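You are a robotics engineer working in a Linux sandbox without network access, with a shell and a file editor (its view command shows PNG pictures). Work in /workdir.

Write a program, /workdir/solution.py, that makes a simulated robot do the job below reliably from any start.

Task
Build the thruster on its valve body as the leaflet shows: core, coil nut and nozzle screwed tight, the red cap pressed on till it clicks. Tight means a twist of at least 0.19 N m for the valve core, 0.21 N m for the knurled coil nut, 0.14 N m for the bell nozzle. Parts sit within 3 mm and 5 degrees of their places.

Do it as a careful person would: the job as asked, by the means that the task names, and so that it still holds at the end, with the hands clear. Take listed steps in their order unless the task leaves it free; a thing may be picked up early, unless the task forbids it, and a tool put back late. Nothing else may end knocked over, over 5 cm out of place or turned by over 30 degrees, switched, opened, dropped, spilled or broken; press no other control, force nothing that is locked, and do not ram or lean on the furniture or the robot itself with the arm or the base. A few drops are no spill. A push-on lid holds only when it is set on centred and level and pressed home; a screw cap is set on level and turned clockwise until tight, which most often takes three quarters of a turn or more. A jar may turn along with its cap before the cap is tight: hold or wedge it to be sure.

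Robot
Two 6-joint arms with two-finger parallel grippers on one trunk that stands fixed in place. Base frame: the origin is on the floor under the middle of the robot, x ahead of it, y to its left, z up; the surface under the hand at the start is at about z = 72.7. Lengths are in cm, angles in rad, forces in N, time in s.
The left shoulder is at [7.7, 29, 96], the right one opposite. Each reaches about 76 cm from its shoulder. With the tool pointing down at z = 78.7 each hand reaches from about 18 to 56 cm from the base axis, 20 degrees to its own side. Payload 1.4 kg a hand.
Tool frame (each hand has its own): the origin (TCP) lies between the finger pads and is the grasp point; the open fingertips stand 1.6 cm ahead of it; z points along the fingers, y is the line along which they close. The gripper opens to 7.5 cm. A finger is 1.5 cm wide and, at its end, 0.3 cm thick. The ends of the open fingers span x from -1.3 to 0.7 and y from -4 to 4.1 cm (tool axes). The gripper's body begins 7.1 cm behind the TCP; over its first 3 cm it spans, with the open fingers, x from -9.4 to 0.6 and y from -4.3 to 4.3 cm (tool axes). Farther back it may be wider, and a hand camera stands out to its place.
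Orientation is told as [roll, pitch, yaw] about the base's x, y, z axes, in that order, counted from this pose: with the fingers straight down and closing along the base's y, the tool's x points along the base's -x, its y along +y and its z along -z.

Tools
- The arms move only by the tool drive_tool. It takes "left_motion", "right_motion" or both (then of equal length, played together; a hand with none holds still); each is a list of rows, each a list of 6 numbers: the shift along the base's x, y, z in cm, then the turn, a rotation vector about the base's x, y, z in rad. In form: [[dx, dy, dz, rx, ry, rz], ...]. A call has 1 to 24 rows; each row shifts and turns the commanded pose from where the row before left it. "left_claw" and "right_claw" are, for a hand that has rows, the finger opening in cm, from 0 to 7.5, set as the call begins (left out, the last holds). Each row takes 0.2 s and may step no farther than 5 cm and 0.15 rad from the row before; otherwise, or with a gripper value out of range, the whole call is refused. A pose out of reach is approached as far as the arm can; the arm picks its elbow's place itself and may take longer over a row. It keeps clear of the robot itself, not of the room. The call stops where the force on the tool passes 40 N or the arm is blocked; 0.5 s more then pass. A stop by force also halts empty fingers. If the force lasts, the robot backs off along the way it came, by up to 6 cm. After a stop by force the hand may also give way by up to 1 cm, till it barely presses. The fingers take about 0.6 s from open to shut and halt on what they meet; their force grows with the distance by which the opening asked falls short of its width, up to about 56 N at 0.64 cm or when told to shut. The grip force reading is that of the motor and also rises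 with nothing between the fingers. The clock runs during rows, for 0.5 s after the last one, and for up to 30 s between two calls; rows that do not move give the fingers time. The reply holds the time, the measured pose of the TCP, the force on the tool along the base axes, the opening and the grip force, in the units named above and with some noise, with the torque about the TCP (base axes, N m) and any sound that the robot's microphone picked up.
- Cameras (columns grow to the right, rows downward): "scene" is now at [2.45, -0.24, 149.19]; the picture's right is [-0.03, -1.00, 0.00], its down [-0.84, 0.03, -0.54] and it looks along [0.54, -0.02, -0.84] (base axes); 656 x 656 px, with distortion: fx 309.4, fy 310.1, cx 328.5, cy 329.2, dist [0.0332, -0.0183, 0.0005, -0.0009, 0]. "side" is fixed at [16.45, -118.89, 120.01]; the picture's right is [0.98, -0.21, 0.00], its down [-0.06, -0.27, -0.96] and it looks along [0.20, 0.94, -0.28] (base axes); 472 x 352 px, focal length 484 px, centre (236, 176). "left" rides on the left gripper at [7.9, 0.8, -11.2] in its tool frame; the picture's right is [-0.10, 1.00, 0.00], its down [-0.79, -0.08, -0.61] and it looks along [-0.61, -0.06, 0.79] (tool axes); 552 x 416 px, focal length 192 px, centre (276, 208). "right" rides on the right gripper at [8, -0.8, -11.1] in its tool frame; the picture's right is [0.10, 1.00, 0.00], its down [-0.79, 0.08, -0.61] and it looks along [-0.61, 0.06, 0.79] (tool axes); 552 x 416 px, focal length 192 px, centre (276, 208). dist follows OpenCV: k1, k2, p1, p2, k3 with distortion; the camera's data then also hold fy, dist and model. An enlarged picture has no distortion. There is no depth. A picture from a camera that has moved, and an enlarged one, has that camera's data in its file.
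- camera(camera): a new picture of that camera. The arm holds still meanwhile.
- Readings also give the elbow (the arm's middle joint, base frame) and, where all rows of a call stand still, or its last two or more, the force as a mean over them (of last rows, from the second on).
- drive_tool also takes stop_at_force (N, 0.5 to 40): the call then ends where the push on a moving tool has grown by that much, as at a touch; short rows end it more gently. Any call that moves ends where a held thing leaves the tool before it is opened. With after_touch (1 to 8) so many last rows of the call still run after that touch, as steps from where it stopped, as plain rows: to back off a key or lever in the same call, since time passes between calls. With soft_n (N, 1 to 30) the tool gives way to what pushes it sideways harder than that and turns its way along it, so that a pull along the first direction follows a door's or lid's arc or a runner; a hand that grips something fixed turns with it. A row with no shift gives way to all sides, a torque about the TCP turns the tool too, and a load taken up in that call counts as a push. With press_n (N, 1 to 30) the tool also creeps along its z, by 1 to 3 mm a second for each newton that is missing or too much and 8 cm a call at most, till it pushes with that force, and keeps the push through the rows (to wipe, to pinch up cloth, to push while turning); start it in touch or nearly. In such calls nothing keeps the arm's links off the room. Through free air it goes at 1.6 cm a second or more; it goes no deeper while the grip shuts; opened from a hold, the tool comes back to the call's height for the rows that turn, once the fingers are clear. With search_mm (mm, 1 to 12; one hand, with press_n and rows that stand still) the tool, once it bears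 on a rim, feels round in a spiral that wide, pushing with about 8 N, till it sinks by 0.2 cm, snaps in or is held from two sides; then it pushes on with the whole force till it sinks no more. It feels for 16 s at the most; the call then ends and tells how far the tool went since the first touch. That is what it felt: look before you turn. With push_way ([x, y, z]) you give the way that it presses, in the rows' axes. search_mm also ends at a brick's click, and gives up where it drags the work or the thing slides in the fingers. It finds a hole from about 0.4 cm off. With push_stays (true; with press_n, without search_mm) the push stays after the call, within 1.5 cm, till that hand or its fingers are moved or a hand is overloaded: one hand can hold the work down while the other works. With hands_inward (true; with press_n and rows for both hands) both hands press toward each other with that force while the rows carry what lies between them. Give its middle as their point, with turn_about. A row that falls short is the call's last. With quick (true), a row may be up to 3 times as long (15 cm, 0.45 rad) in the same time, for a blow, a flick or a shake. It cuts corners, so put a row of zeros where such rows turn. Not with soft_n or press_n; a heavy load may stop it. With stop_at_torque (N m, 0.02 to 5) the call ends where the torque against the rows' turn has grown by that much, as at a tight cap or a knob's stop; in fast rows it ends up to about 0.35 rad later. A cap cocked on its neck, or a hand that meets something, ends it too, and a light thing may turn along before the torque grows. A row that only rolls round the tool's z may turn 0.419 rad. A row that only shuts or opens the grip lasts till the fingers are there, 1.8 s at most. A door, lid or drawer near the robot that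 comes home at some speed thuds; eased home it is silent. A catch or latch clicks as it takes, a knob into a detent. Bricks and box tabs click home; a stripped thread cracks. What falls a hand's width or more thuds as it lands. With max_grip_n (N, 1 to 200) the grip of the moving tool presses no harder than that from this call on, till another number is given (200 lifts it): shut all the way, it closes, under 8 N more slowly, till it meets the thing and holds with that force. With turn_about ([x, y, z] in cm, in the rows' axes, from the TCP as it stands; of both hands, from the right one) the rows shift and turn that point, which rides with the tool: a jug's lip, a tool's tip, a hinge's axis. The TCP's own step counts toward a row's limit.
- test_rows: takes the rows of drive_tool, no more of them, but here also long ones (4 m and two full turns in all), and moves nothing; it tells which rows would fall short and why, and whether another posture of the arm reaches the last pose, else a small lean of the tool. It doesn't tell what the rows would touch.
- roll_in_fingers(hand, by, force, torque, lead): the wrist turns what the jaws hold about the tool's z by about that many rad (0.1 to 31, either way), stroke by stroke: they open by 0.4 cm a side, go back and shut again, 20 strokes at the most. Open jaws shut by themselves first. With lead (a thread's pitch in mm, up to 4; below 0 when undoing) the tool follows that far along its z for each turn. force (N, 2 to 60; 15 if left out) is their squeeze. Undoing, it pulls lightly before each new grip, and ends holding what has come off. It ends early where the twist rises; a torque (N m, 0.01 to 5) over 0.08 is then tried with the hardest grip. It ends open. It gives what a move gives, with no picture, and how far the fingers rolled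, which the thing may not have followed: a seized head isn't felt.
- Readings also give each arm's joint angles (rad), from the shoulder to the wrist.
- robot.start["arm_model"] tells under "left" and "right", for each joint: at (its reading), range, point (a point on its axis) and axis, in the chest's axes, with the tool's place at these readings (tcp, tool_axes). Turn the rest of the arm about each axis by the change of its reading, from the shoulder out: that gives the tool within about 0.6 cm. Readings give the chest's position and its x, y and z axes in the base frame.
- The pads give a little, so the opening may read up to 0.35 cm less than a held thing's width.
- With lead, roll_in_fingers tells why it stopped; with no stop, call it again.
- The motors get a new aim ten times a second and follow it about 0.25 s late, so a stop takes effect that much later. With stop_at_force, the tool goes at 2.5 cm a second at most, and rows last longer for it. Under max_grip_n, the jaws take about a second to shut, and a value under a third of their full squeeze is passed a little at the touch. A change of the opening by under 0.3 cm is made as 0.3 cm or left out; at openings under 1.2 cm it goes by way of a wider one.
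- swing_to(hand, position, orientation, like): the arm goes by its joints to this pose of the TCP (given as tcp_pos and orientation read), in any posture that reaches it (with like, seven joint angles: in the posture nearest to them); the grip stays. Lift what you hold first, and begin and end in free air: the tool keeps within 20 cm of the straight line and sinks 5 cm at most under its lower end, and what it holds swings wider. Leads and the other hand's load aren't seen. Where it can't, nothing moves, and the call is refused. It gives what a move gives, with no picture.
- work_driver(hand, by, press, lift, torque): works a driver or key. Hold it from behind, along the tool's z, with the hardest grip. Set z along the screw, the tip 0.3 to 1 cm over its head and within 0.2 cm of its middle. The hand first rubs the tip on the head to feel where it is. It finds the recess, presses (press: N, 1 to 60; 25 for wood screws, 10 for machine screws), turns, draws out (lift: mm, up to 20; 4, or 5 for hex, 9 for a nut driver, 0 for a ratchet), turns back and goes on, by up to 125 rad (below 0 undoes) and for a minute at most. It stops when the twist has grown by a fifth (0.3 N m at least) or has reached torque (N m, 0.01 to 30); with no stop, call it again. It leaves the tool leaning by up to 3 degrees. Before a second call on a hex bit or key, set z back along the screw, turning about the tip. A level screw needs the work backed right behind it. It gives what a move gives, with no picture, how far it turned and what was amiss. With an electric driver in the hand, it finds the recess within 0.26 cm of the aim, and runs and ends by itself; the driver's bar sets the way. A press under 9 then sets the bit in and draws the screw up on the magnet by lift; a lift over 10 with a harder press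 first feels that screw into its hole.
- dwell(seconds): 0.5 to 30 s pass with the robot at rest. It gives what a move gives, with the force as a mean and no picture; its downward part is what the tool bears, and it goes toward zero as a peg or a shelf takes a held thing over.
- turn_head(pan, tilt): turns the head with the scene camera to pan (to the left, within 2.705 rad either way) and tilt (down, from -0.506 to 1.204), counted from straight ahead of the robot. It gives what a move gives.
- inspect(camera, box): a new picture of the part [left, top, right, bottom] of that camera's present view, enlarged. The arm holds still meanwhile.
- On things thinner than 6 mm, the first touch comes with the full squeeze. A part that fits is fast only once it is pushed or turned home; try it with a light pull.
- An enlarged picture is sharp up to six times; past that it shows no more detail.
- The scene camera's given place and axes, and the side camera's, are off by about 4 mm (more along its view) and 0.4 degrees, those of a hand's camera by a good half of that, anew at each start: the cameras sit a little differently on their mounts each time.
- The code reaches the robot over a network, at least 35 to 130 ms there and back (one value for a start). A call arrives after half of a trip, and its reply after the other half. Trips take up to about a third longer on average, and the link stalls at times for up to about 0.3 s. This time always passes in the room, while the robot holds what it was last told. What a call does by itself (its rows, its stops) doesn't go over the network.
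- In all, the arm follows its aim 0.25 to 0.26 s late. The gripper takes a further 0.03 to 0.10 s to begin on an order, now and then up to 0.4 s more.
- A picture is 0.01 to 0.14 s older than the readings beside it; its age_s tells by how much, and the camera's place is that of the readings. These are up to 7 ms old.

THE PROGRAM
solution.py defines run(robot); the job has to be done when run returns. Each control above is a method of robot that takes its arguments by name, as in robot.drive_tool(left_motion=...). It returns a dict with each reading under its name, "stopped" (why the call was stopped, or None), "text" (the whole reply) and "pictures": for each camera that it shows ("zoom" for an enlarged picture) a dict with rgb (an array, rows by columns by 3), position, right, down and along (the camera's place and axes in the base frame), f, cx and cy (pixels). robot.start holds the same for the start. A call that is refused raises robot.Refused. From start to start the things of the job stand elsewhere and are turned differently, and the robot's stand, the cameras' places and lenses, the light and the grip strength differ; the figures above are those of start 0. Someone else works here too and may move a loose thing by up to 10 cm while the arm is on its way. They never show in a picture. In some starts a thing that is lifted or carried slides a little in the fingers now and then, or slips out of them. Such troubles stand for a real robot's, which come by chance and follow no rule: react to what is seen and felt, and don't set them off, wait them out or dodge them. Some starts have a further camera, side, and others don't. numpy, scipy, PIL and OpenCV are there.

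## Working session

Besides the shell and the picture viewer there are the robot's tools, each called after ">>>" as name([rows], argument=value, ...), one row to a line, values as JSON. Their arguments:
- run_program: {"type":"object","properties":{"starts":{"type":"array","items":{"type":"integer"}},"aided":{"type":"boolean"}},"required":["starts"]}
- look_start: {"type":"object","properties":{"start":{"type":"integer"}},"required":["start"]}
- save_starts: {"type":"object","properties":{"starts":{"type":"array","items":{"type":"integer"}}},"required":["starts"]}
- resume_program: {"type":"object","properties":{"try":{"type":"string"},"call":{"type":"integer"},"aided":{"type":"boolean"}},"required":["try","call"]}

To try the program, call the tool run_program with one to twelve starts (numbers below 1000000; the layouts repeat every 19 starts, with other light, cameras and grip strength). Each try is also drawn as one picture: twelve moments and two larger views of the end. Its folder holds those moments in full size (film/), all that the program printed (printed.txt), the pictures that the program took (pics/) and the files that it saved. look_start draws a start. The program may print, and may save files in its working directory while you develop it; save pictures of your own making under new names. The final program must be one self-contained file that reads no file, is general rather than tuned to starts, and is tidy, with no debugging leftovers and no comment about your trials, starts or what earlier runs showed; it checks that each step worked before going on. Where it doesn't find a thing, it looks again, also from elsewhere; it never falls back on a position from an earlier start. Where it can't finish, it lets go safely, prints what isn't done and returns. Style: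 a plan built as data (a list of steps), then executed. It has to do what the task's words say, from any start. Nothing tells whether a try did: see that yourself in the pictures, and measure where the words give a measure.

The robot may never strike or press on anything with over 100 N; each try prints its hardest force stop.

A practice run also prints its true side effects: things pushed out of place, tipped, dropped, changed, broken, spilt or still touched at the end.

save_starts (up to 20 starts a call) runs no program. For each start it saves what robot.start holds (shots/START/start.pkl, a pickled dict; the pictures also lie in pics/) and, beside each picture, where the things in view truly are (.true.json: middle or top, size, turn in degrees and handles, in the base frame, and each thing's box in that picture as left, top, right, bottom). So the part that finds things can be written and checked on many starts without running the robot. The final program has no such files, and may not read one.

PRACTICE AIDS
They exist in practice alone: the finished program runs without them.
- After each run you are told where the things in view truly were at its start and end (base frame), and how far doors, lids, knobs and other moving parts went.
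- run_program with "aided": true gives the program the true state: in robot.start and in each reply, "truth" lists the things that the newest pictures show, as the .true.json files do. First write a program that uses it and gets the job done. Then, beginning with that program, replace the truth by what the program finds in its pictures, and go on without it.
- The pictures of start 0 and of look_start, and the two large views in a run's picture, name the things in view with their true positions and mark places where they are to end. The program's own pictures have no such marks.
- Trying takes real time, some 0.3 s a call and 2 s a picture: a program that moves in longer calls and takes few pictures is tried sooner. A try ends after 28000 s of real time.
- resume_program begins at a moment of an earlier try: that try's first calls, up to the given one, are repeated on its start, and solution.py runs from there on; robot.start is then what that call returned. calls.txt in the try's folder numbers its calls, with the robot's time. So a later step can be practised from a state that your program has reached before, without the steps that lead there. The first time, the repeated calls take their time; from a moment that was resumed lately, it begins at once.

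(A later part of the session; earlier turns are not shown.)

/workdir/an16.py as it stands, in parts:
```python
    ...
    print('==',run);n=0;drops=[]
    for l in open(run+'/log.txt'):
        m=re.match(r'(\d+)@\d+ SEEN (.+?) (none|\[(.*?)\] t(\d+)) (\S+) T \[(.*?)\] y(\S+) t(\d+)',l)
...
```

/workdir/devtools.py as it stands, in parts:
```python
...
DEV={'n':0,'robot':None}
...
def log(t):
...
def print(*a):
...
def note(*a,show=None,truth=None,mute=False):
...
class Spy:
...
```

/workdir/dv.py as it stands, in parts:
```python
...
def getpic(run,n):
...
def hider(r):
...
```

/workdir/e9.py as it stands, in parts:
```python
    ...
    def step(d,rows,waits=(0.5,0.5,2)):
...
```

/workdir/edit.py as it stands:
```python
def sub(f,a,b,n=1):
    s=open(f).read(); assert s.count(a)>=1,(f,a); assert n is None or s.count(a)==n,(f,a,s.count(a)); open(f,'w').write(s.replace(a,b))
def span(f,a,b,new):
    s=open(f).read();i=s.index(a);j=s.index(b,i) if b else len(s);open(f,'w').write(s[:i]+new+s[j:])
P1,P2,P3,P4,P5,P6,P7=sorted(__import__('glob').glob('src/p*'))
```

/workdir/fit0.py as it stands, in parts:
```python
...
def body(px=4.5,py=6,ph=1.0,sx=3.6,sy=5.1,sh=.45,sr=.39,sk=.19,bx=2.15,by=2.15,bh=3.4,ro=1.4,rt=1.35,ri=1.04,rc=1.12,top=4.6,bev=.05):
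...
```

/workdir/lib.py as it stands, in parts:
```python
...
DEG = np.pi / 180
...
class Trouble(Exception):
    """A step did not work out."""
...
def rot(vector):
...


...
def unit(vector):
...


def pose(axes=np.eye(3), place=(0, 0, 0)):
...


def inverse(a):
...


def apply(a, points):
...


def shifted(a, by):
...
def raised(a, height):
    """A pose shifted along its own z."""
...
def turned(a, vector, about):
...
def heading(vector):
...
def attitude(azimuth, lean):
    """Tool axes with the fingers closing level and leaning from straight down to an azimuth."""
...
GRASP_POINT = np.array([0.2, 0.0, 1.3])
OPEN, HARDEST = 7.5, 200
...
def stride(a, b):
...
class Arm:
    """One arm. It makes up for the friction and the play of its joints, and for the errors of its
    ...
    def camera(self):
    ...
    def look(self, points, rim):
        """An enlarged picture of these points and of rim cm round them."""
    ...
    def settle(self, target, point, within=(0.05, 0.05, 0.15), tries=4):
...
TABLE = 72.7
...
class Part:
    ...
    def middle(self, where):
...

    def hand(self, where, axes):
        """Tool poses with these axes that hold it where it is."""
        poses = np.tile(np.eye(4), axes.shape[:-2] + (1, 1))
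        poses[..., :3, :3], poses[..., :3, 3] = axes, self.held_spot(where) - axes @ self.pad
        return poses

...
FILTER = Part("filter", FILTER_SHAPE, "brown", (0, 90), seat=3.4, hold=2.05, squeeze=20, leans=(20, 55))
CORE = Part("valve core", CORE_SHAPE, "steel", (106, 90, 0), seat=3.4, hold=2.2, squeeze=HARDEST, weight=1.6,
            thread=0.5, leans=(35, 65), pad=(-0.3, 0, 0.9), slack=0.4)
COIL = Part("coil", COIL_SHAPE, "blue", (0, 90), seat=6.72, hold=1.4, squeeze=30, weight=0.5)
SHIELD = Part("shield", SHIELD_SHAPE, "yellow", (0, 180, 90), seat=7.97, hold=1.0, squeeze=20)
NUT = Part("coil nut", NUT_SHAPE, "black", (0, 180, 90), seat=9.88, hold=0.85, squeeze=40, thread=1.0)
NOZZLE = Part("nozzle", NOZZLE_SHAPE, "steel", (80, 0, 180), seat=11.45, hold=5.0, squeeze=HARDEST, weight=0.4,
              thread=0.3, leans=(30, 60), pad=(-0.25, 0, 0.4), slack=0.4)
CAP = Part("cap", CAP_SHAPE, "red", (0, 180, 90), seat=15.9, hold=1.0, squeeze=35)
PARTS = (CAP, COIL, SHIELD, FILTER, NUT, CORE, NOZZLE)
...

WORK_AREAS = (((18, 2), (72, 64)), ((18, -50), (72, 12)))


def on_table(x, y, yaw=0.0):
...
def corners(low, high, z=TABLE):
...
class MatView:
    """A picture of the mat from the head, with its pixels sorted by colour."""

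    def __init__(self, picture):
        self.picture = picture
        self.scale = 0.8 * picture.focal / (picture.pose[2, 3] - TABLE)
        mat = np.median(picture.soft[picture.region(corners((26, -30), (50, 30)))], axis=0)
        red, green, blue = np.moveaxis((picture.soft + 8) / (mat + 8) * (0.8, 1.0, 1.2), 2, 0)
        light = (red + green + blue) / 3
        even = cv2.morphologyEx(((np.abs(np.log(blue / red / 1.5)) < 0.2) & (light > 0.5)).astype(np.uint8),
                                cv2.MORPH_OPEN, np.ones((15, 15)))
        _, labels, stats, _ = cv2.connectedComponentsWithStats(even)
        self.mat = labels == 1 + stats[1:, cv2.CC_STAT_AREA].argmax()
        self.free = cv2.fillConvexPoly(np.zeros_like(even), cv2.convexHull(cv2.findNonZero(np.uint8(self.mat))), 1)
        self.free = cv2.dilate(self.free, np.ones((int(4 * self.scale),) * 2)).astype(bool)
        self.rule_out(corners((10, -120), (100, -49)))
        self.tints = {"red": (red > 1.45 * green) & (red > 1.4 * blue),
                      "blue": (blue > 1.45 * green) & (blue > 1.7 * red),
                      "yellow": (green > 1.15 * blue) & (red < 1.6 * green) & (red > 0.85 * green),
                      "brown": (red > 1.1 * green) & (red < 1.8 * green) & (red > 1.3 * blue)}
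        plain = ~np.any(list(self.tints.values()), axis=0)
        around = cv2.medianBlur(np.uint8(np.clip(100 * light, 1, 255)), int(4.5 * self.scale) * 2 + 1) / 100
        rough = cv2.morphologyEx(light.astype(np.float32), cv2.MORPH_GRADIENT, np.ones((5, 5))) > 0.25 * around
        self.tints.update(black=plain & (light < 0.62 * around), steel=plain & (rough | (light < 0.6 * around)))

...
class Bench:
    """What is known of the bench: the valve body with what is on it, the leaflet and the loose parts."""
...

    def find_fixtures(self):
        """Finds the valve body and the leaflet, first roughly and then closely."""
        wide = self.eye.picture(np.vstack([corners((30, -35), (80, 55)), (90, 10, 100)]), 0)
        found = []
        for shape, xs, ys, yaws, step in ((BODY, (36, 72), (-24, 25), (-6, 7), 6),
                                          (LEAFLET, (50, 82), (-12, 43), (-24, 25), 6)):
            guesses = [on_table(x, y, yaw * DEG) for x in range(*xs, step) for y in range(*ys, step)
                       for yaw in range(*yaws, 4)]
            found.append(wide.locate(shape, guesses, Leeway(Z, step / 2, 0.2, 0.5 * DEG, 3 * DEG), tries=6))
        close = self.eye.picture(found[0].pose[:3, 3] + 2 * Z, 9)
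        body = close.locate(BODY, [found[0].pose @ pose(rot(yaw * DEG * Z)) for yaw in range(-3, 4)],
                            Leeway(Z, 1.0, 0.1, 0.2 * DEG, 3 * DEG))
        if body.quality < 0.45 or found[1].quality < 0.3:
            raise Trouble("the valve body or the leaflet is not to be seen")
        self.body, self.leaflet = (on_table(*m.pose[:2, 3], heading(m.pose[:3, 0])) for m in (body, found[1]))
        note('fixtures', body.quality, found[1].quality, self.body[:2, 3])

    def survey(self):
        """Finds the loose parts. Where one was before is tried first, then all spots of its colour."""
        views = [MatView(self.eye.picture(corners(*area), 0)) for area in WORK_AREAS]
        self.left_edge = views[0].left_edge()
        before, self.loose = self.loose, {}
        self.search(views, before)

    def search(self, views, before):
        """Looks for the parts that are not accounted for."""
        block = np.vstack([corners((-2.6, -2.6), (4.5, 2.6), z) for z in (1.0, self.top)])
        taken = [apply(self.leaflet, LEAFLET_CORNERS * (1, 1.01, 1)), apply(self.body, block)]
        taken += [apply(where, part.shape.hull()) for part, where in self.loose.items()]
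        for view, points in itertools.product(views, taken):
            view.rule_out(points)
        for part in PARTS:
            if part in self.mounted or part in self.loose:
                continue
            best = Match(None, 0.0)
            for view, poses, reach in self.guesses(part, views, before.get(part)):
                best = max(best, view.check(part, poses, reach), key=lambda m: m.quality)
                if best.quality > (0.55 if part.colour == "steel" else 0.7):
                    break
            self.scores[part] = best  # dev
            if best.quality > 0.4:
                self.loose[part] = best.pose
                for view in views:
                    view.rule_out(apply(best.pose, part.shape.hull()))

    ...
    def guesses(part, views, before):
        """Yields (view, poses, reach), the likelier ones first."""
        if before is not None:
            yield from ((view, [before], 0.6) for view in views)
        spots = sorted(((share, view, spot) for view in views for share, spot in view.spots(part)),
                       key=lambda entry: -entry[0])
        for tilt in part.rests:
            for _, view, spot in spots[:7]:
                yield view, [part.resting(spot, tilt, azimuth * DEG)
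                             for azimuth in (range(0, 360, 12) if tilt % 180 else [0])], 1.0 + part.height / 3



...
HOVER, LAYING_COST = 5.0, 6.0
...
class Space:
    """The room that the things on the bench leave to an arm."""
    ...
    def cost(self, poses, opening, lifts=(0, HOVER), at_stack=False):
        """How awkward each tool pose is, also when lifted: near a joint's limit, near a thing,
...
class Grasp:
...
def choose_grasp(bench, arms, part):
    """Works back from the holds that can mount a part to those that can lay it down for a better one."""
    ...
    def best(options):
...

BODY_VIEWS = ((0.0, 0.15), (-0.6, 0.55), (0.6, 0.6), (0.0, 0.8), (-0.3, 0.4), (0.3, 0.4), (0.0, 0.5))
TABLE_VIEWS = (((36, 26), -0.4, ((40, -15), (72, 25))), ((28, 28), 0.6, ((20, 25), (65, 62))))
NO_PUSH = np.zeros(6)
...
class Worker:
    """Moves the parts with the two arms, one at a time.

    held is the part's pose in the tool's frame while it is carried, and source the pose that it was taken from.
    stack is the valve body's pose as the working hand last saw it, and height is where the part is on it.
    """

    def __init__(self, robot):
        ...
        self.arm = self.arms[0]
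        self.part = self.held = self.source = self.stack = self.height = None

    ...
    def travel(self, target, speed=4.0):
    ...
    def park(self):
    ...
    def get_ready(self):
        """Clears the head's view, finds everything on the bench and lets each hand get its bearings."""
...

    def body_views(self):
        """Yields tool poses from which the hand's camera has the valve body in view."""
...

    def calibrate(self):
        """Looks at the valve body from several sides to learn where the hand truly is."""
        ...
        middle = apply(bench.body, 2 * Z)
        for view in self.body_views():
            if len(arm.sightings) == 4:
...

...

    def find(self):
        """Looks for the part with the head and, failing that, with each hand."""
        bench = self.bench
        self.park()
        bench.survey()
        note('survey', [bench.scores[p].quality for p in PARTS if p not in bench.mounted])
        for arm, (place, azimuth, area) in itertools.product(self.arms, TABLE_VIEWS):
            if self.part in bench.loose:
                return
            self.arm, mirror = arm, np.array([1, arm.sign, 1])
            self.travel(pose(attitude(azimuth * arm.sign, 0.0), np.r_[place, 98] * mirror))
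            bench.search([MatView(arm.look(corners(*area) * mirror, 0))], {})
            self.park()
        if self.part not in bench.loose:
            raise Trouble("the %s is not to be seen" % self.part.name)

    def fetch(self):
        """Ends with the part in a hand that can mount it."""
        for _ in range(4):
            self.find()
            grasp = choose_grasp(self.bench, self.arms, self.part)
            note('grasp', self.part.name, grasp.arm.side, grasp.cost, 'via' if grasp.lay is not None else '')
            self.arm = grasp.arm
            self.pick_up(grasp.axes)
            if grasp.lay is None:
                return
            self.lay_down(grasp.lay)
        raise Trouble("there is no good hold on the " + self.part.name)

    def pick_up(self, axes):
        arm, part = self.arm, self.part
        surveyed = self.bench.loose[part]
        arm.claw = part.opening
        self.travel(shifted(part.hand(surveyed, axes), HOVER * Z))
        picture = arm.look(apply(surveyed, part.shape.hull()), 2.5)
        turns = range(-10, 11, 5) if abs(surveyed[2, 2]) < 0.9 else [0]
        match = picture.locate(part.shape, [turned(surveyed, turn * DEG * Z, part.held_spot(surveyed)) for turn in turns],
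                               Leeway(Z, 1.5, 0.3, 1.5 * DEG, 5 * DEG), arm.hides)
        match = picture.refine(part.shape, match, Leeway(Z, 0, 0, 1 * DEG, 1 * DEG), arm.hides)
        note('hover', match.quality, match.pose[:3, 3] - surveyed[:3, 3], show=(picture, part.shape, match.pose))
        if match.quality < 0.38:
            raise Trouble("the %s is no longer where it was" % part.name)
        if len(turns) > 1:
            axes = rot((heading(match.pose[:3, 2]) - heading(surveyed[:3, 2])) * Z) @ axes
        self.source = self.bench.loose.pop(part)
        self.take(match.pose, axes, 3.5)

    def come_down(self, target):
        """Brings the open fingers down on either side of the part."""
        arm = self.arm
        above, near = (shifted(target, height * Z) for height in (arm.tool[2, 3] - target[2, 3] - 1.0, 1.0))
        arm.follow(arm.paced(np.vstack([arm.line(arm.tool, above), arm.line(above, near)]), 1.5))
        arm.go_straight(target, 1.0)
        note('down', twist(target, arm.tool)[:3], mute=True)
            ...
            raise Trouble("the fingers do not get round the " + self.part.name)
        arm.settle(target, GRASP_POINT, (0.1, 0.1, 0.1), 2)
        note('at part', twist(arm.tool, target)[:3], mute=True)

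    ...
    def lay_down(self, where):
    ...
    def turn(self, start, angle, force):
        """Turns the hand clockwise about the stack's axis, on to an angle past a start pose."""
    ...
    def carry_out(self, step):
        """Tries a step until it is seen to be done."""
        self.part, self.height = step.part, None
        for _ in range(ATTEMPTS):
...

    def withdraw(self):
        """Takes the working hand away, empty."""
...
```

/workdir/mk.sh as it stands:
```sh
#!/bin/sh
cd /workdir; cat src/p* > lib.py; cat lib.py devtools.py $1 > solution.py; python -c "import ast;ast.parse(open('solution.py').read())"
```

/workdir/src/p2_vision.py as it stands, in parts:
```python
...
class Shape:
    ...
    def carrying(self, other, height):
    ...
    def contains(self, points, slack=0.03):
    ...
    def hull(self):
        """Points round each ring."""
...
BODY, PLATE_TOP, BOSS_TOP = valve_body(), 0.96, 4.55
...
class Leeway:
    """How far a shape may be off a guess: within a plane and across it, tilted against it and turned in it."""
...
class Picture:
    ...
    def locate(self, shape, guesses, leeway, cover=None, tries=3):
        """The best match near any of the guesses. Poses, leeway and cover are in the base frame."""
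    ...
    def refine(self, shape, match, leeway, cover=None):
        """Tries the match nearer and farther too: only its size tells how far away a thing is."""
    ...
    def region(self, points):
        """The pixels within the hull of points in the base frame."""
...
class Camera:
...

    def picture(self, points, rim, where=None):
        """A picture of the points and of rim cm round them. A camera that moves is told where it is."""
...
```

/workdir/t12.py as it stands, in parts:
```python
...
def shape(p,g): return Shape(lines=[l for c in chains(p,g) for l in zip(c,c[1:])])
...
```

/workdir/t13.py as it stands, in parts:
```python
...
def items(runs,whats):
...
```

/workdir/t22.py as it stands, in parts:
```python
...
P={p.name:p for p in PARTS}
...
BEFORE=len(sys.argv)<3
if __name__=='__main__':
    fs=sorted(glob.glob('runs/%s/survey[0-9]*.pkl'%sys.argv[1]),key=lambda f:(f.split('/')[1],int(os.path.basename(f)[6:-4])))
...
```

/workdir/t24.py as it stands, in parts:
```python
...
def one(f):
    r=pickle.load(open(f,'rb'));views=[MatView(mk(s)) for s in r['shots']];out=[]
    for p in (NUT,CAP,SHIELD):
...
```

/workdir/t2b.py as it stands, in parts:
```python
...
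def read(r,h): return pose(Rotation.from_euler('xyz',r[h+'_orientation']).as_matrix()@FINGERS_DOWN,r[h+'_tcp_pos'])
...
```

View /workdir/v/a.png

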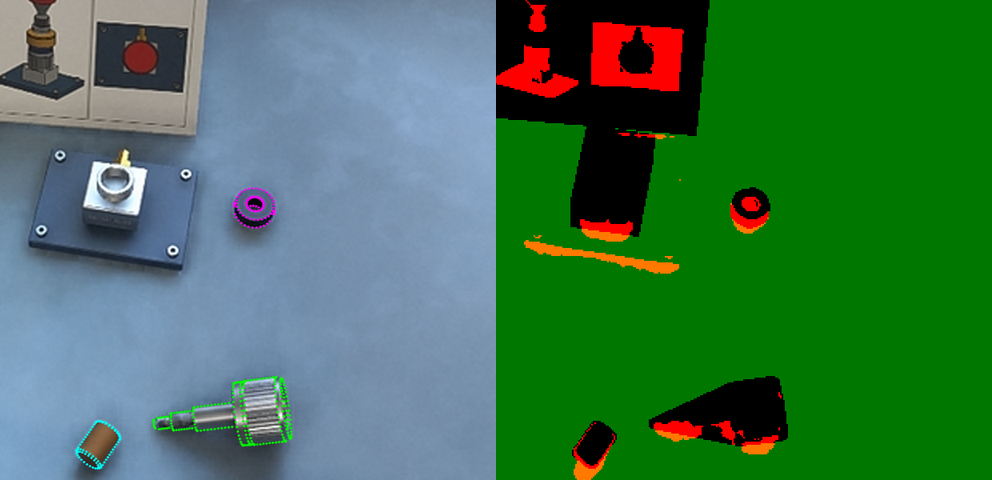

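```bash
cd /workdir && export OMP_NUM_THREADS=1 OPENBLAS_NUM_THREADS=1 && cat > t30.py <<'EOF'
from t22 import *
ORDER=[FILTER,CORE,COIL,SHIELD,NUT,NOZZLE,CAP]
def one(a):
    run,n=a;pic,r=getpic(run,n);c=r['ctx'];part=P[c['part']];hide,tool=hider(r);S=c['stack'];back=inverse(S);out=[]
    st=BODY;top=BOSS_TOP
    for k,h in c['mounted'].items(): st=st.carrying(P[k].shape,h);top=max(top,h+P[k].height)
    for p in ORDER[ORDER.index(part):][:2]:
        cover=lambda q: hide(q)|st.contains(apply(back,q))
        m=pic.locate(p.shape,[raised(S,h) for h in np.arange(p.seat,top+.2,.2)],Leeway(S[:3,2],0.08,0.15,1.5*DEG,1.0),cover)
        out.append((p.name,p is part,m.quality));st=st.carrying(p.shape,p.seat);top=max(top,p.seat+p.height)
    return out
if __name__=='__main__':
    import re;jobs=[]
    for run in glob.glob('runs/03[134]*'):
        L=open(run+'/log.txt').read().split('\n')
        jobs+=[(run[5:],int(re.search(r'<(\d+)>',L[i-1])[1])) for i,l in enumerate(L) if ' DONE ' in l and 'mounted' in L[i-1]]
    with Pool(4) as p: R=sum(p.map(one,jobs),[])
    np.set_printoptions(precision=2)
    for p in ORDER: print(p.name,*[(k,np.percentile([x[2] for x in R if x[:2]==(p.name,k)] or [0],[0,50,100])) for k in(True,False)])
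EOF
python t30.py
```

```text
filter (True, array([0.65, 0.76, 0.85])) (False, array([0., 0., 0.]))
valve core (True, array([0.52, 0.6 , 0.7 ])) (False, array([0.15, 0.2 , 0.23]))
coil (True, array([0.73, 0.79, 0.83])) (False, array([0.19, 0.25, 0.31]))
shield (True, array([0.62, 0.72, 0.89])) (False, array([0.18, 0.23, 0.3 ]))
coil nut (True, array([0.49, 0.64, 0.73])) (False, array([0.18, 0.21, 0.24]))
nozzle (True, array([0.61, 0.69, 0.72])) (False, array([0.14, 0.21, 0.3 ]))
cap (True, array([0.7 , 0.79, 0.82])) (False, array([0.21, 0.27, 0.39]))
```

```bash
cd /workdir && export OMP_NUM_THREADS=1 OPENBLAS_NUM_THREADS=1 && cat > /tmp/ed.py <<'EOF'
from edit import *
# --- parts
sub(P4,'''    def hand(self, where, axes):''','''    def flipped(self, where):
        return turned(where, np.pi * where[:3, 1], self.middle(where))

    def hand(self, where, axes):''')
# --- mat views
sub(P4,'''    """A picture of the mat from the head, with its pixels sorted by colour."""

    def __init__(self, picture):''','''    """A picture of the mat, with its pixels sorted by colour. The mat fills most of the bare area."""

    def __init__(self, picture, bare):''')
sub(P4,"picture.region(corners((26, -30), (50, 30)))","picture.region(bare)")
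sub(P4,"views = [MatView(self.eye.picture(corners(*area), 0)) for area in WORK_AREAS]","views = [MatView(self.eye.picture(corners(*area), 0), corners(*MAT_MIDDLE)) for area in WORK_AREAS]")
sub(P4,"WORK_AREAS = (((18, 2), (72, 64)), ((18, -50), (72, 12)))\n","""WORK_AREAS, MAT_MIDDLE = (((18, 2), (72, 64)), ((18, -50), (72, 12))), ((26, -30), (50, 30))
HEAD_TURNS = ((0.0, 0.85), (0.35, 0.95), (-0.35, 0.95))
""")
span(P4,'    def find_fixtures(self):','        wide = self.eye.picture','''    def find_fixtures(self):
        """Finds the valve body and the leaflet, if need be with the head turned another way."""
        turns = list(HEAD_TURNS)
        while not self.see_fixtures():
            if not turns:
                raise Trouble("the valve body or the leaflet is not to be seen")
            self.eye.turn(*turns.pop(0))

    def see_fixtures(self):
        """Looks for both, first roughly and then closely, and tells whether they are there."""
''')
sub(P4,'''        if body.quality < 0.45 or found[1].quality < 0.3:
            raise Trouble("the valve body or the leaflet is not to be seen")
        self.body, self.leaflet = (on_table(*m.pose[:2, 3], heading(m.pose[:3, 0])) for m in (body, found[1]))
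        note('fixtures', body.quality, found[1].quality, self.body[:2, 3])
''','''        self.body, self.leaflet = (on_table(*m.pose[:2, 3], heading(m.pose[:3, 0])) for m in (body, found[1]))
        note('fixtures', body.quality, found[1].quality, self.body[:2, 3])
        return body.quality > 0.45 and found[1].quality > 0.3
''')
sub(P2,'''    def picture(self, points, rim, where=None):''','''    def turn(self, pan, tilt):
        self.robot.turn_head(pan=pan, tilt=tilt)
        self.whole = Picture(self.robot.camera(camera=self.name)["pictures"][self.name])

    def picture(self, points, rim, where=None):''')
sub(P4,'''                if best.quality > (0.55 if part.colour == "steel" else 0.7):
                    break
            self.scores[part] = best  # dev
            if best.quality > 0.4:
                self.loose[part] = best.pose
''','''                if best.quality > (0.55 if part.colour == "steel" or reach < 1 else 0.7):
                    break
            self.scores[part] = best  # dev
            if best.quality > 0.4:
                on_plate = BODY.contains(apply(inverse(self.body), part.middle(best.pose)[None]) * (1, 1, 0) + 0.5 * Z)
                self.loose[part] = shifted(best.pose, PLATE_TOP * on_plate * Z)
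''')
sub(P4,"spots[:7]","spots[:14]")
# --- worker
span(P6,"TABLE_VIEWS =","NO_PUSH","SEARCH_SPOTS = ((32, 12), (55, 12), (54, 39), (32, 39))\n")
sub(P6,'''    held is the part's pose in the tool's frame while it is carried, and source the pose that it was taken from.
''','''    held is the part's pose in the tool's frame while it is carried, and source the pose that it was taken from.
    unproved is where it is believed to lie as long as no hand has seen it there from close by.
''')
sub(P6,"self.part = self.held = self.source = self.stack = self.height = None","self.part = self.held = self.source = self.unproved = self.stack = self.height = None")
span(P6,'    def body_views(self):','    def calibrate','''    def views(self, spot, bearings, distances, sight):
        """Yields, for each bearing (azimuth, lean), a pose from which the camera sees a spot along a line of sight."""
        arm = self.arm
        sights = arm.lens[:3, 3] + np.outer(distances, unit(np.array(sight)))
        for aside, lean in bearings:
            axes = attitude(heading(spot - arm.base) + aside * arm.sign, lean)
            views = np.array([pose(axes, np.maximum(spot - axes @ to_spot, (-99, -99, TABLE + self.bench.top + 5)))
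                              for to_spot in sights])
            costs = Space(self.bench, arm).cost(views, OPEN, (0,)) + 0.3 * np.arange(len(views))
            if np.isfinite(costs.min()):
                yield views[costs.argmin()]

''')
sub(P6,"for view in self.body_views():","for view in self.views(middle, BODY_BEARINGS, range(21, 37, 3), arm.lens[:3, 2] + (0.12, 0, 0.1)):")
sub(P6,"BODY_VIEWS = ","BODY_BEARINGS = ")
sub(P6,"SEARCH_SPOTS =","SEARCH_BEARINGS = ((0.0, 0.2), (0.0, 0.4), (0.0, 0.0), (0.0, 0.6))\nSEARCH_SPOTS =")
span(P6,'    def find(self):','    def pick_up','''    def find(self):
        """Looks for the part with the head, and with the hands if the head does not see it or has misled them."""
        bench, part = self.bench, self.part
        self.park()
        bench.survey()
        note('survey', [bench.scores[p].quality for p in PARTS if p not in bench.mounted])
        if part in bench.loose and self.unproved is not None and stride(bench.loose[part], self.unproved)[0] < 1.5:
            del bench.loose[part]
        self.unproved = None
        for arm in self.arms:
            if part not in bench.loose:
                self.arm = arm
                self.search_by_hand()
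        if part not in bench.loose:
            self.height = part.perch
            raise Trouble("the %s is not to be seen on the table" % part.name)

    def search_by_hand(self):
        """Looks the arm's side of the table over from above."""
        arm, bench = self.arm, self.bench
        arm.claw = OPEN
        for x, y in SEARCH_SPOTS:
            spot = np.array([x, y * arm.sign, TABLE])
            area = corners(spot - 14, spot + 14)
            view = next(self.views(spot, SEARCH_BEARINGS, range(36, 49, 4), (-0.18, 0, 1)), None)
            if view is not None and self.part not in bench.loose:
                self.travel(view)
                bench.search([MatView(arm.look(area, 0), area)], {})
        self.park()

    def fetch(self):
        """Ends with the part in a hand that can mount it."""
        for _ in range(4):
            self.find()
            self.unproved = self.bench.loose[self.part]
            grasp = choose_grasp(self.bench, self.arms, self.part)
            note('grasp', self.part.name, grasp.arm.side, grasp.cost, 'via' if grasp.lay is not None else '', abs(grasp.axes[2, 1]) > 0.1)
            self.arm = grasp.arm
            self.pick_up(grasp.axes)
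            if grasp.lay is None:
                return
            self.lay_down(grasp.lay)
        raise Trouble("there is no good hold on the " + self.part.name)

''')
span(P6,'    def pick_up','        self.source = self.bench.loose.pop','''    def pick_up(self, axes):
        """Looks at the part from close above, and takes it if it lies as it was surveyed."""
        arm, part = self.arm, self.part
        surveyed = self.bench.loose[part]
        arm.claw = part.opening
        self.travel(shifted(part.hand(surveyed, axes), HOVER * Z))
        picture = arm.look(apply(surveyed, part.shape.hull()), 2.5)
        turns = range(-10, 11, 5) if abs(surveyed[2, 2]) < 0.9 else [0]

        def locate(where):
            match = picture.locate(part.shape, [turned(where, turn * DEG * Z, part.middle(where)) for turn in turns],
                                   Leeway(Z, 1.5, 0.3, 1.5 * DEG, 5 * DEG), arm.hides)
            return picture.refine(part.shape, match, Leeway(Z, 0, 0, 1 * DEG, 1 * DEG), arm.hides)

        match = locate(surveyed)
        note('hover', match.quality, match.pose[:3, 3] - surveyed[:3, 3], locate(part.flipped(surveyed)).quality, show=(picture, part.shape, match.pose))
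        if 180 in part.rests and locate(part.flipped(surveyed)).quality > max(match.quality, 0.45):
            self.bench.loose[part], self.unproved = part.flipped(surveyed), None
            raise Trouble("the %s lies the other way round" % part.name)
        if match.quality < 0.38:
            raise Trouble("the %s is no longer where it was" % part.name)
        if len(turns) > 1:
            axes = rot((heading(match.pose[:3, 2]) - heading(surveyed[:3, 2])) * Z) @ axes
''')
sub(P6,"        self.source = self.bench.loose.pop(part)\n","        self.source, self.unproved = self.bench.loose.pop(part), None\n")
sub(P6,"arm.settle(target, GRASP_POINT, (0.1, 0.1, 0.1), 2)","arm.settle(target, GRASP_POINT, (0.1, 0.1, 0.1), 3)")
sub(P6,"self.part, self.height = step.part, None","self.part, self.stack, self.height = step.part, self.bench.body, None")
EOF
PYTHONPATH=$PYTHONPATH:. python /tmp/ed.py && sed -i 's/MatView(mk(s))/MatView(mk(s),corners(*MAT_MIDDLE))/' t24.py && cat > e17.py <<'EOF'
DEV['quiet']=True
def run(robot):
    robot=Spy(robot);w=Worker(robot);DEV['arms']=w.arms
    DEV['ctx']=lambda:dict(part=w.part and w.part.name,mounted={},body=w.bench.body,truth=dict(robot.truth),stack=w.stack,held=w.held,height=w.height)
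    see=Bench.see_fixtures;calls=[0]
    def see2(self):
        calls[0]+=1;return see(self) and calls[0]>DEV['skip']
    DEV['skip']=int(abs(robot.start['left_tcp_pos'][0]*1000))%4
    Bench.see_fixtures=see2
    w.get_ready();b=w.bench;keep=dict(b.loose)
    note('SUM survey',DEV['skip'],[b.scores[p].quality for p in PARTS])
    def spy(self,views,before):
        p=views[0].picture
        pickle.dump(dict(shots=[dict(png=cv2.imencode('.png',p.rgb)[1],f=p.focal,c=p.centre,pose=p.pose)],area=DEV['area'],truth=dict(robot.truth),body=self.body,leaflet=self.leaflet,tool=w.arm.tool),open('hand%d.pkl'%robot.calls,'wb'))
    Bench.search=spy;look=Arm.look
    def look2(self,pts,rim): DEV['area']=pts;return look(self,pts,rim)
    Arm.look=look2
    w.part=replace(NUT)
    for w.arm in w.arms: w.search_by_hand()
    w.withdraw()
EOF
./mk.sh e17.py
```

```text
(no output)
```

>>> run_program(starts=[0,3,7,10,11,12,15,17], aided=true)

```text
start 0: the program ran to its end; ended at 97 s after 62 calls; force stops 0; side effects: none; picture: runs/036_start0/film.png
truly, at the start (base frame, cm): sintered gas filter middle [41.8, -2.9, 74.0], turned -90.0 degrees; solenoid coil middle [44.2, 27.9, 74.1], turned -119.0 degrees; coil shield middle [49.2, -34.7, 73.6], turned 83.0 degrees; valve core middle [56.0, -26.0, 74.8], turned 23.0 degrees; knurled coil nut middle [48.3, 0.0, 73.4], turned 86.0 degrees; bell nozzle middle [43.6, -15.6, 74.3], turned 139.0 degrees; nozzle dust cap middle [54.2, 26.4, 73.5], turned 47.0 degrees; leaflet middle [70.6, 7.8, 86.0], turned -85.0 degrees
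truly, at the end (base frame, cm): sintered gas filter middle [41.8, -2.9, 74.0], turned -90.0 degrees; solenoid coil middle [44.2, 27.9, 74.1], turned -119.0 degrees; coil shield middle [49.2, -34.7, 73.6], turned 83.0 degrees; valve core middle [56.0, -26.0, 74.8], turned 23.0 degrees; knurled coil nut middle [48.3, 0.0, 73.4], turned 86.0 degrees; bell nozzle middle [43.6, -15.6, 74.3], turned 139.0 degrees; nozzle dust cap middle [54.2, 26.4, 73.5], turned 47.0 degrees; mirror segment middle [44.0, -67.0, 73.5], turned -96.0 degrees; mirror segment middle [44.0, -76.0, 73.5], turned -70.0 degrees; mirror segment middle [52.5, -67.0, 73.5], turned -76.0 degrees

start 3: the program ran to its end; ended at 86 s after 52 calls; force stops 0; side effects: none; picture: runs/036_start3/film.png
truly, at the start (base frame, cm): sintered gas filter middle [56.0, 38.9, 74.0], turned 116.0 degrees; solenoid coil middle [42.7, 29.6, 74.1], turned -87.0 degrees; coil shield middle [52.2, -15.5, 73.6], turned -148.0 degrees; valve core middle [31.9, -25.5, 74.8], turned -91.0 degrees; knurled coil nut middle [47.0, 3.4, 73.4], turned 123.0 degrees; bell nozzle middle [51.5, -4.7, 74.3], turned 95.0 degrees; nozzle dust cap middle [52.8, 26.0, 73.5], turned 124.0 degrees; mirror segment middle [44.0, -52.0, 73.5], turned -96.0 degrees; mirror segment middle [44.0, -61.0, 73.5], turned -70.0 degrees; mirror segment middle [52.5, -52.0, 73.5], turned -76.0 degrees; mirror segment middle [52.5, -61.0, 73.5], turned -87.0 degrees
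truly, at the end (base frame, cm): sintered gas filter middle [56.0, 38.9, 74.0], turned 116.0 degrees; solenoid coil middle [42.7, 29.6, 74.1], turned -87.0 degrees; coil shield middle [52.2, -15.5, 73.6], turned -148.0 degrees; valve core middle [31.9, -25.5, 74.8], turned -91.0 degrees; knurled coil nut middle [47.0, 3.4, 73.4], turned 123.0 degrees; bell nozzle middle [51.5, -4.7, 74.3], turned 95.0 degrees; nozzle dust cap middle [52.8, 26.0, 73.5], turned 124.0 degrees; mirror segment middle [44.0, -52.0, 73.5], turned -96.0 degrees; mirror segment middle [44.0, -61.0, 73.5], turned -70.0 degrees; mirror segment middle [52.5, -52.0, 73.5], turned -76.0 degrees; mirror segment middle [52.5, -61.0, 73.5], turned -87.0 degrees

start 7: the program ran to its end; ended at 98 s after 62 calls; force stops 0; side effects: none; picture: runs/036_start7/film.png
truly, at the start (base frame, cm): sintered gas filter middle [39.5, 24.7, 74.0], turned -126.0 degrees; solenoid coil middle [29.1, 38.8, 74.1], turned 141.0 degrees; coil shield middle [40.3, -6.0, 73.6], turned -38.0 degrees; valve core middle [34.1, 12.1, 74.8], turned -31.0 degrees; knurled coil nut middle [61.9, -13.1, 73.4], turned 171.0 degrees; bell nozzle middle [47.4, -5.5, 74.3], turned 156.0 degrees; nozzle dust cap middle [46.9, 16.5, 73.5], turned -30.0 degrees; leaflet middle [69.2, 20.2, 86.0], turned -92.0 degrees
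truly, at the end (base frame, cm): sintered gas filter middle [39.5, 24.7, 74.0], turned -126.0 degrees; solenoid coil middle [29.1, 38.8, 74.1], turned 141.0 degrees; coil shield middle [40.3, -6.0, 73.6], turned -38.0 degrees; valve core middle [34.1, 12.1, 74.8], turned -31.0 degrees; knurled coil nut middle [61.9, -13.1, 73.4], turned 171.0 degrees; bell nozzle middle [47.4, -5.5, 74.3], turned 156.0 degrees; nozzle dust cap middle [46.9, 16.5, 73.5], turned -30.0 degrees; mirror segment middle [39.0, -57.0, 73.5], turned -96.0 degrees; mirror segment middle [39.0, -66.0, 73.5], turned -70.0 degrees; mirror segment middle [47.5, -57.0, 73.5], turned -76.0 degrees; mirror segment middle [47.5, -66.0, 73.5], turned -87.0 degrees

start 10: the program ran to its end; ended at 90 s after 60 calls; force stops 0; side effects: none; picture: runs/036_start10/film.png
truly, at the start (base frame, cm): sintered gas filter middle [38.0, 3.9, 74.0], turned 154.0 degrees; solenoid coil middle [36.8, 36.2, 74.1], turned -178.0 degrees; coil shield middle [25.9, -3.9, 73.6], turned 89.0 degrees; valve core middle [42.4, 14.5, 74.8], turned -156.0 degrees; knurled coil nut middle [53.7, -1.8, 73.4], turned 13.0 degrees; bell nozzle middle [51.5, 25.1, 74.3], turned 48.0 degrees; nozzle dust cap middle [44.2, 33.3, 73.5], turned 92.0 degrees
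truly, at the end (base frame, cm): sintered gas filter middle [38.0, 3.9, 74.0], turned 154.0 degrees; solenoid coil middle [36.8, 36.2, 74.1], turned -178.0 degrees; coil shield middle [25.9, -3.9, 73.6], turned 89.0 degrees; valve core middle [42.4, 14.5, 74.8], turned -156.0 degrees; knurled coil nut middle [53.7, -1.8, 73.4], turned 13.0 degrees; bell nozzle middle [51.5, 25.1, 74.3], turned 48.0 degrees; nozzle dust cap middle [44.2, 33.3, 73.5], turned 92.0 degrees; mirror segment middle [39.0, -52.0, 73.5], turned -96.0 degrees; mirror segment middle [39.0, -61.0, 73.5], turned -70.0 degrees; mirror segment middle [47.5, -52.0, 73.5], turned -76.0 degrees; mirror segment middle [47.5, -61.0, 73.5], turned -87.0 degrees

start 11: the program ran to its end; ended at 97 s after 62 calls; force stops 0; side effects: none; picture: runs/036_start11/film.png
truly, at the start (base frame, cm): sintered gas filter middle [54.0, -8.1, 74.0], turned 78.0 degrees; solenoid coil middle [39.7, 18.9, 74.1], turned -36.0 degrees; coil shield middle [50.0, -35.2, 73.6], turned -91.0 degrees; valve core middle [43.1, -15.1, 74.8], turned 177.0 degrees; knurled coil nut middle [43.2, 9.1, 73.4], turned -16.0 degrees; bell nozzle middle [41.6, 40.7, 74.3], turned 78.0 degrees; nozzle dust cap middle [50.8, 19.6, 73.5], turned -4.0 degrees; leaflet middle [71.5, 12.8, 86.0], turned -95.0 degrees; mirror segment middle [39.0, -57.0, 73.5], turned -96.0 degrees
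truly, at the end (base frame, cm): sintered gas filter middle [54.0, -8.1, 74.0], turned 78.0 degrees; solenoid coil middle [39.7, 18.9, 74.1], turned -36.0 degrees; coil shield middle [50.0, -35.2, 73.6], turned -91.0 degrees; valve core middle [43.1, -15.1, 74.8], turned 177.0 degrees; knurled coil nut middle [43.2, 9.1, 73.4], turned -16.0 degrees; bell nozzle middle [41.6, 40.7, 74.3], turned 78.0 degrees; nozzle dust cap middle [50.8, 19.6, 73.5], turned -4.0 degrees; mirror segment middle [39.0, -57.0, 73.5], turned -96.0 degrees; mirror segment middle [39.0, -66.0, 73.5], turned -70.0 degrees; mirror segment middle [47.5, -57.0, 73.5], turned -76.0 degrees; mirror segment middle [47.5, -66.0, 73.5], turned -87.0 degrees

start 12: the program ran to its end; ended at 95 s after 61 calls; force stops 0; side effects: none; picture: runs/036_start12/film.png
truly, at the start (base frame, cm): sintered gas filter middle [43.4, -13.8, 74.0], turned -35.0 degrees; solenoid coil middle [53.5, 40.3, 74.1], turned -49.0 degrees; coil shield middle [45.0, -2.6, 73.6], turned 51.0 degrees; valve core middle [55.6, -7.3, 74.8], turned 171.0 degrees; knurled coil nut middle [51.8, -29.8, 73.4], turned -34.0 degrees; bell nozzle middle [37.9, 48.1, 74.3], turned 126.0 degrees; nozzle dust cap middle [34.5, 24.9, 73.5], turned 135.0 degrees; mirror segment middle [44.0, -52.0, 73.5], turned -96.0 degrees; mirror segment middle [52.5, -52.0, 73.5], turned -76.0 degrees
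truly, at the end (base frame, cm): sintered gas filter middle [43.4, -13.8, 74.0], turned -35.0 degrees; solenoid coil middle [53.5, 40.3, 74.1], turned -49.0 degrees; coil shield middle [45.0, -2.6, 73.6], turned 51.0 degrees; valve core middle [55.6, -7.3, 74.8], turned 171.0 degrees; knurled coil nut middle [51.8, -29.8, 73.4], turned -34.0 degrees; bell nozzle middle [37.9, 48.1, 74.3], turned 126.0 degrees; nozzle dust cap middle [34.5, 24.9, 73.5], turned 135.0 degrees; mirror segment middle [44.0, -52.0, 73.5], turned -96.0 degrees; mirror segment middle [44.0, -61.0, 73.5], turned -70.0 degrees; mirror segment middle [52.5, -52.0, 73.5], turned -76.0 degrees; mirror segment middle [52.5, -61.0, 73.5], turned -87.0 degrees

start 15: the program ran to its end; ended at 82 s after 52 calls; force stops 0; side effects: none; picture: runs/036_start15/film.png
truly, at the start (base frame, cm): sintered gas filter middle [48.1, 40.5, 74.0], turned 130.0 degrees; solenoid coil middle [56.5, 27.6, 74.1], turned -108.0 degrees; coil shield middle [45.2, -3.7, 73.6], turned -88.0 degrees; valve core middle [41.5, 10.6, 74.3], turned 24.0 degrees; knurled coil nut middle [50.6, 18.8, 73.4], turned 138.0 degrees; bell nozzle middle [32.7, -0.7, 74.3], turned 77.0 degrees; nozzle dust cap middle [52.6, 47.9, 73.5], turned -83.0 degrees
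truly, at the end (base frame, cm): sintered gas filter middle [48.1, 40.5, 74.0], turned 130.0 degrees; solenoid coil middle [56.5, 27.6, 74.1], turned -108.0 degrees; coil shield middle [45.2, -3.7, 73.6], turned -88.0 degrees; valve core middle [41.5, 10.6, 74.3], turned 24.0 degrees; knurled coil nut middle [50.6, 18.8, 73.4], turned 138.0 degrees; bell nozzle middle [32.7, -0.7, 74.3], turned 77.0 degrees; nozzle dust cap middle [52.6, 47.9, 73.5], turned -83.0 degrees; mirror segment middle [44.0, -52.0, 73.5], turned -96.0 degrees; mirror segment middle [44.0, -61.0, 73.5], turned -70.0 degrees; mirror segment middle [52.5, -52.0, 73.5], turned -76.0 degrees; mirror segment middle [52.5, -61.0, 73.5], turned -87.0 degrees

start 17: the program ran to its end; ended at 89 s after 54 calls; force stops 0; side effects: none; picture: runs/036_start17/film.png
truly, at the start (base frame, cm): sintered gas filter middle [40.9, 11.0, 74.0], turned 72.0 degrees; solenoid coil middle [48.1, 38.1, 74.1], turned -49.0 degrees; coil shield middle [46.2, -20.5, 73.6], turned 63.0 degrees; valve core middle [59.9, -28.5, 74.8], turned 178.0 degrees; knurled coil nut middle [39.5, 5.6, 73.4], turned 78.0 degrees; bell nozzle middle [30.4, 8.1, 74.3], turned -153.0 degrees; nozzle dust cap middle [39.9, 25.1, 73.5], turned -165.0 degrees; mirror segment middle [39.0, -57.0, 73.5], turned -96.0 degrees; mirror segment middle [47.5, -57.0, 73.5], turned -76.0 degrees; mirror segment middle [39.0, -66.0, 73.5], turned -70.0 degrees; mirror segment middle [47.5, -66.0, 73.5], turned -87.0 degrees
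truly, at the end (base frame, cm): sintered gas filter middle [40.9, 11.0, 74.0], turned 72.0 degrees; solenoid coil middle [48.1, 38.1, 74.1], turned -49.0 degrees; coil shield middle [46.2, -20.5, 73.6], turned 63.0 degrees; valve core middle [59.9, -28.5, 74.8], turned 178.0 degrees; knurled coil nut middle [39.5, 5.6, 73.4], turned 78.0 degrees; bell nozzle middle [30.4, 8.1, 74.3], turned -153.0 degrees; nozzle dust cap middle [39.9, 25.1, 73.5], turned -165.0 degrees; mirror segment middle [39.0, -57.0, 73.5], turned -96.0 degrees; mirror segment middle [39.0, -66.0, 73.5], turned -70.0 degrees; mirror segment middle [47.5, -57.0, 73.5], turned -76.0 degrees; mirror segment middle [47.5, -66.0, 73.5], turned -87.0 degrees
```

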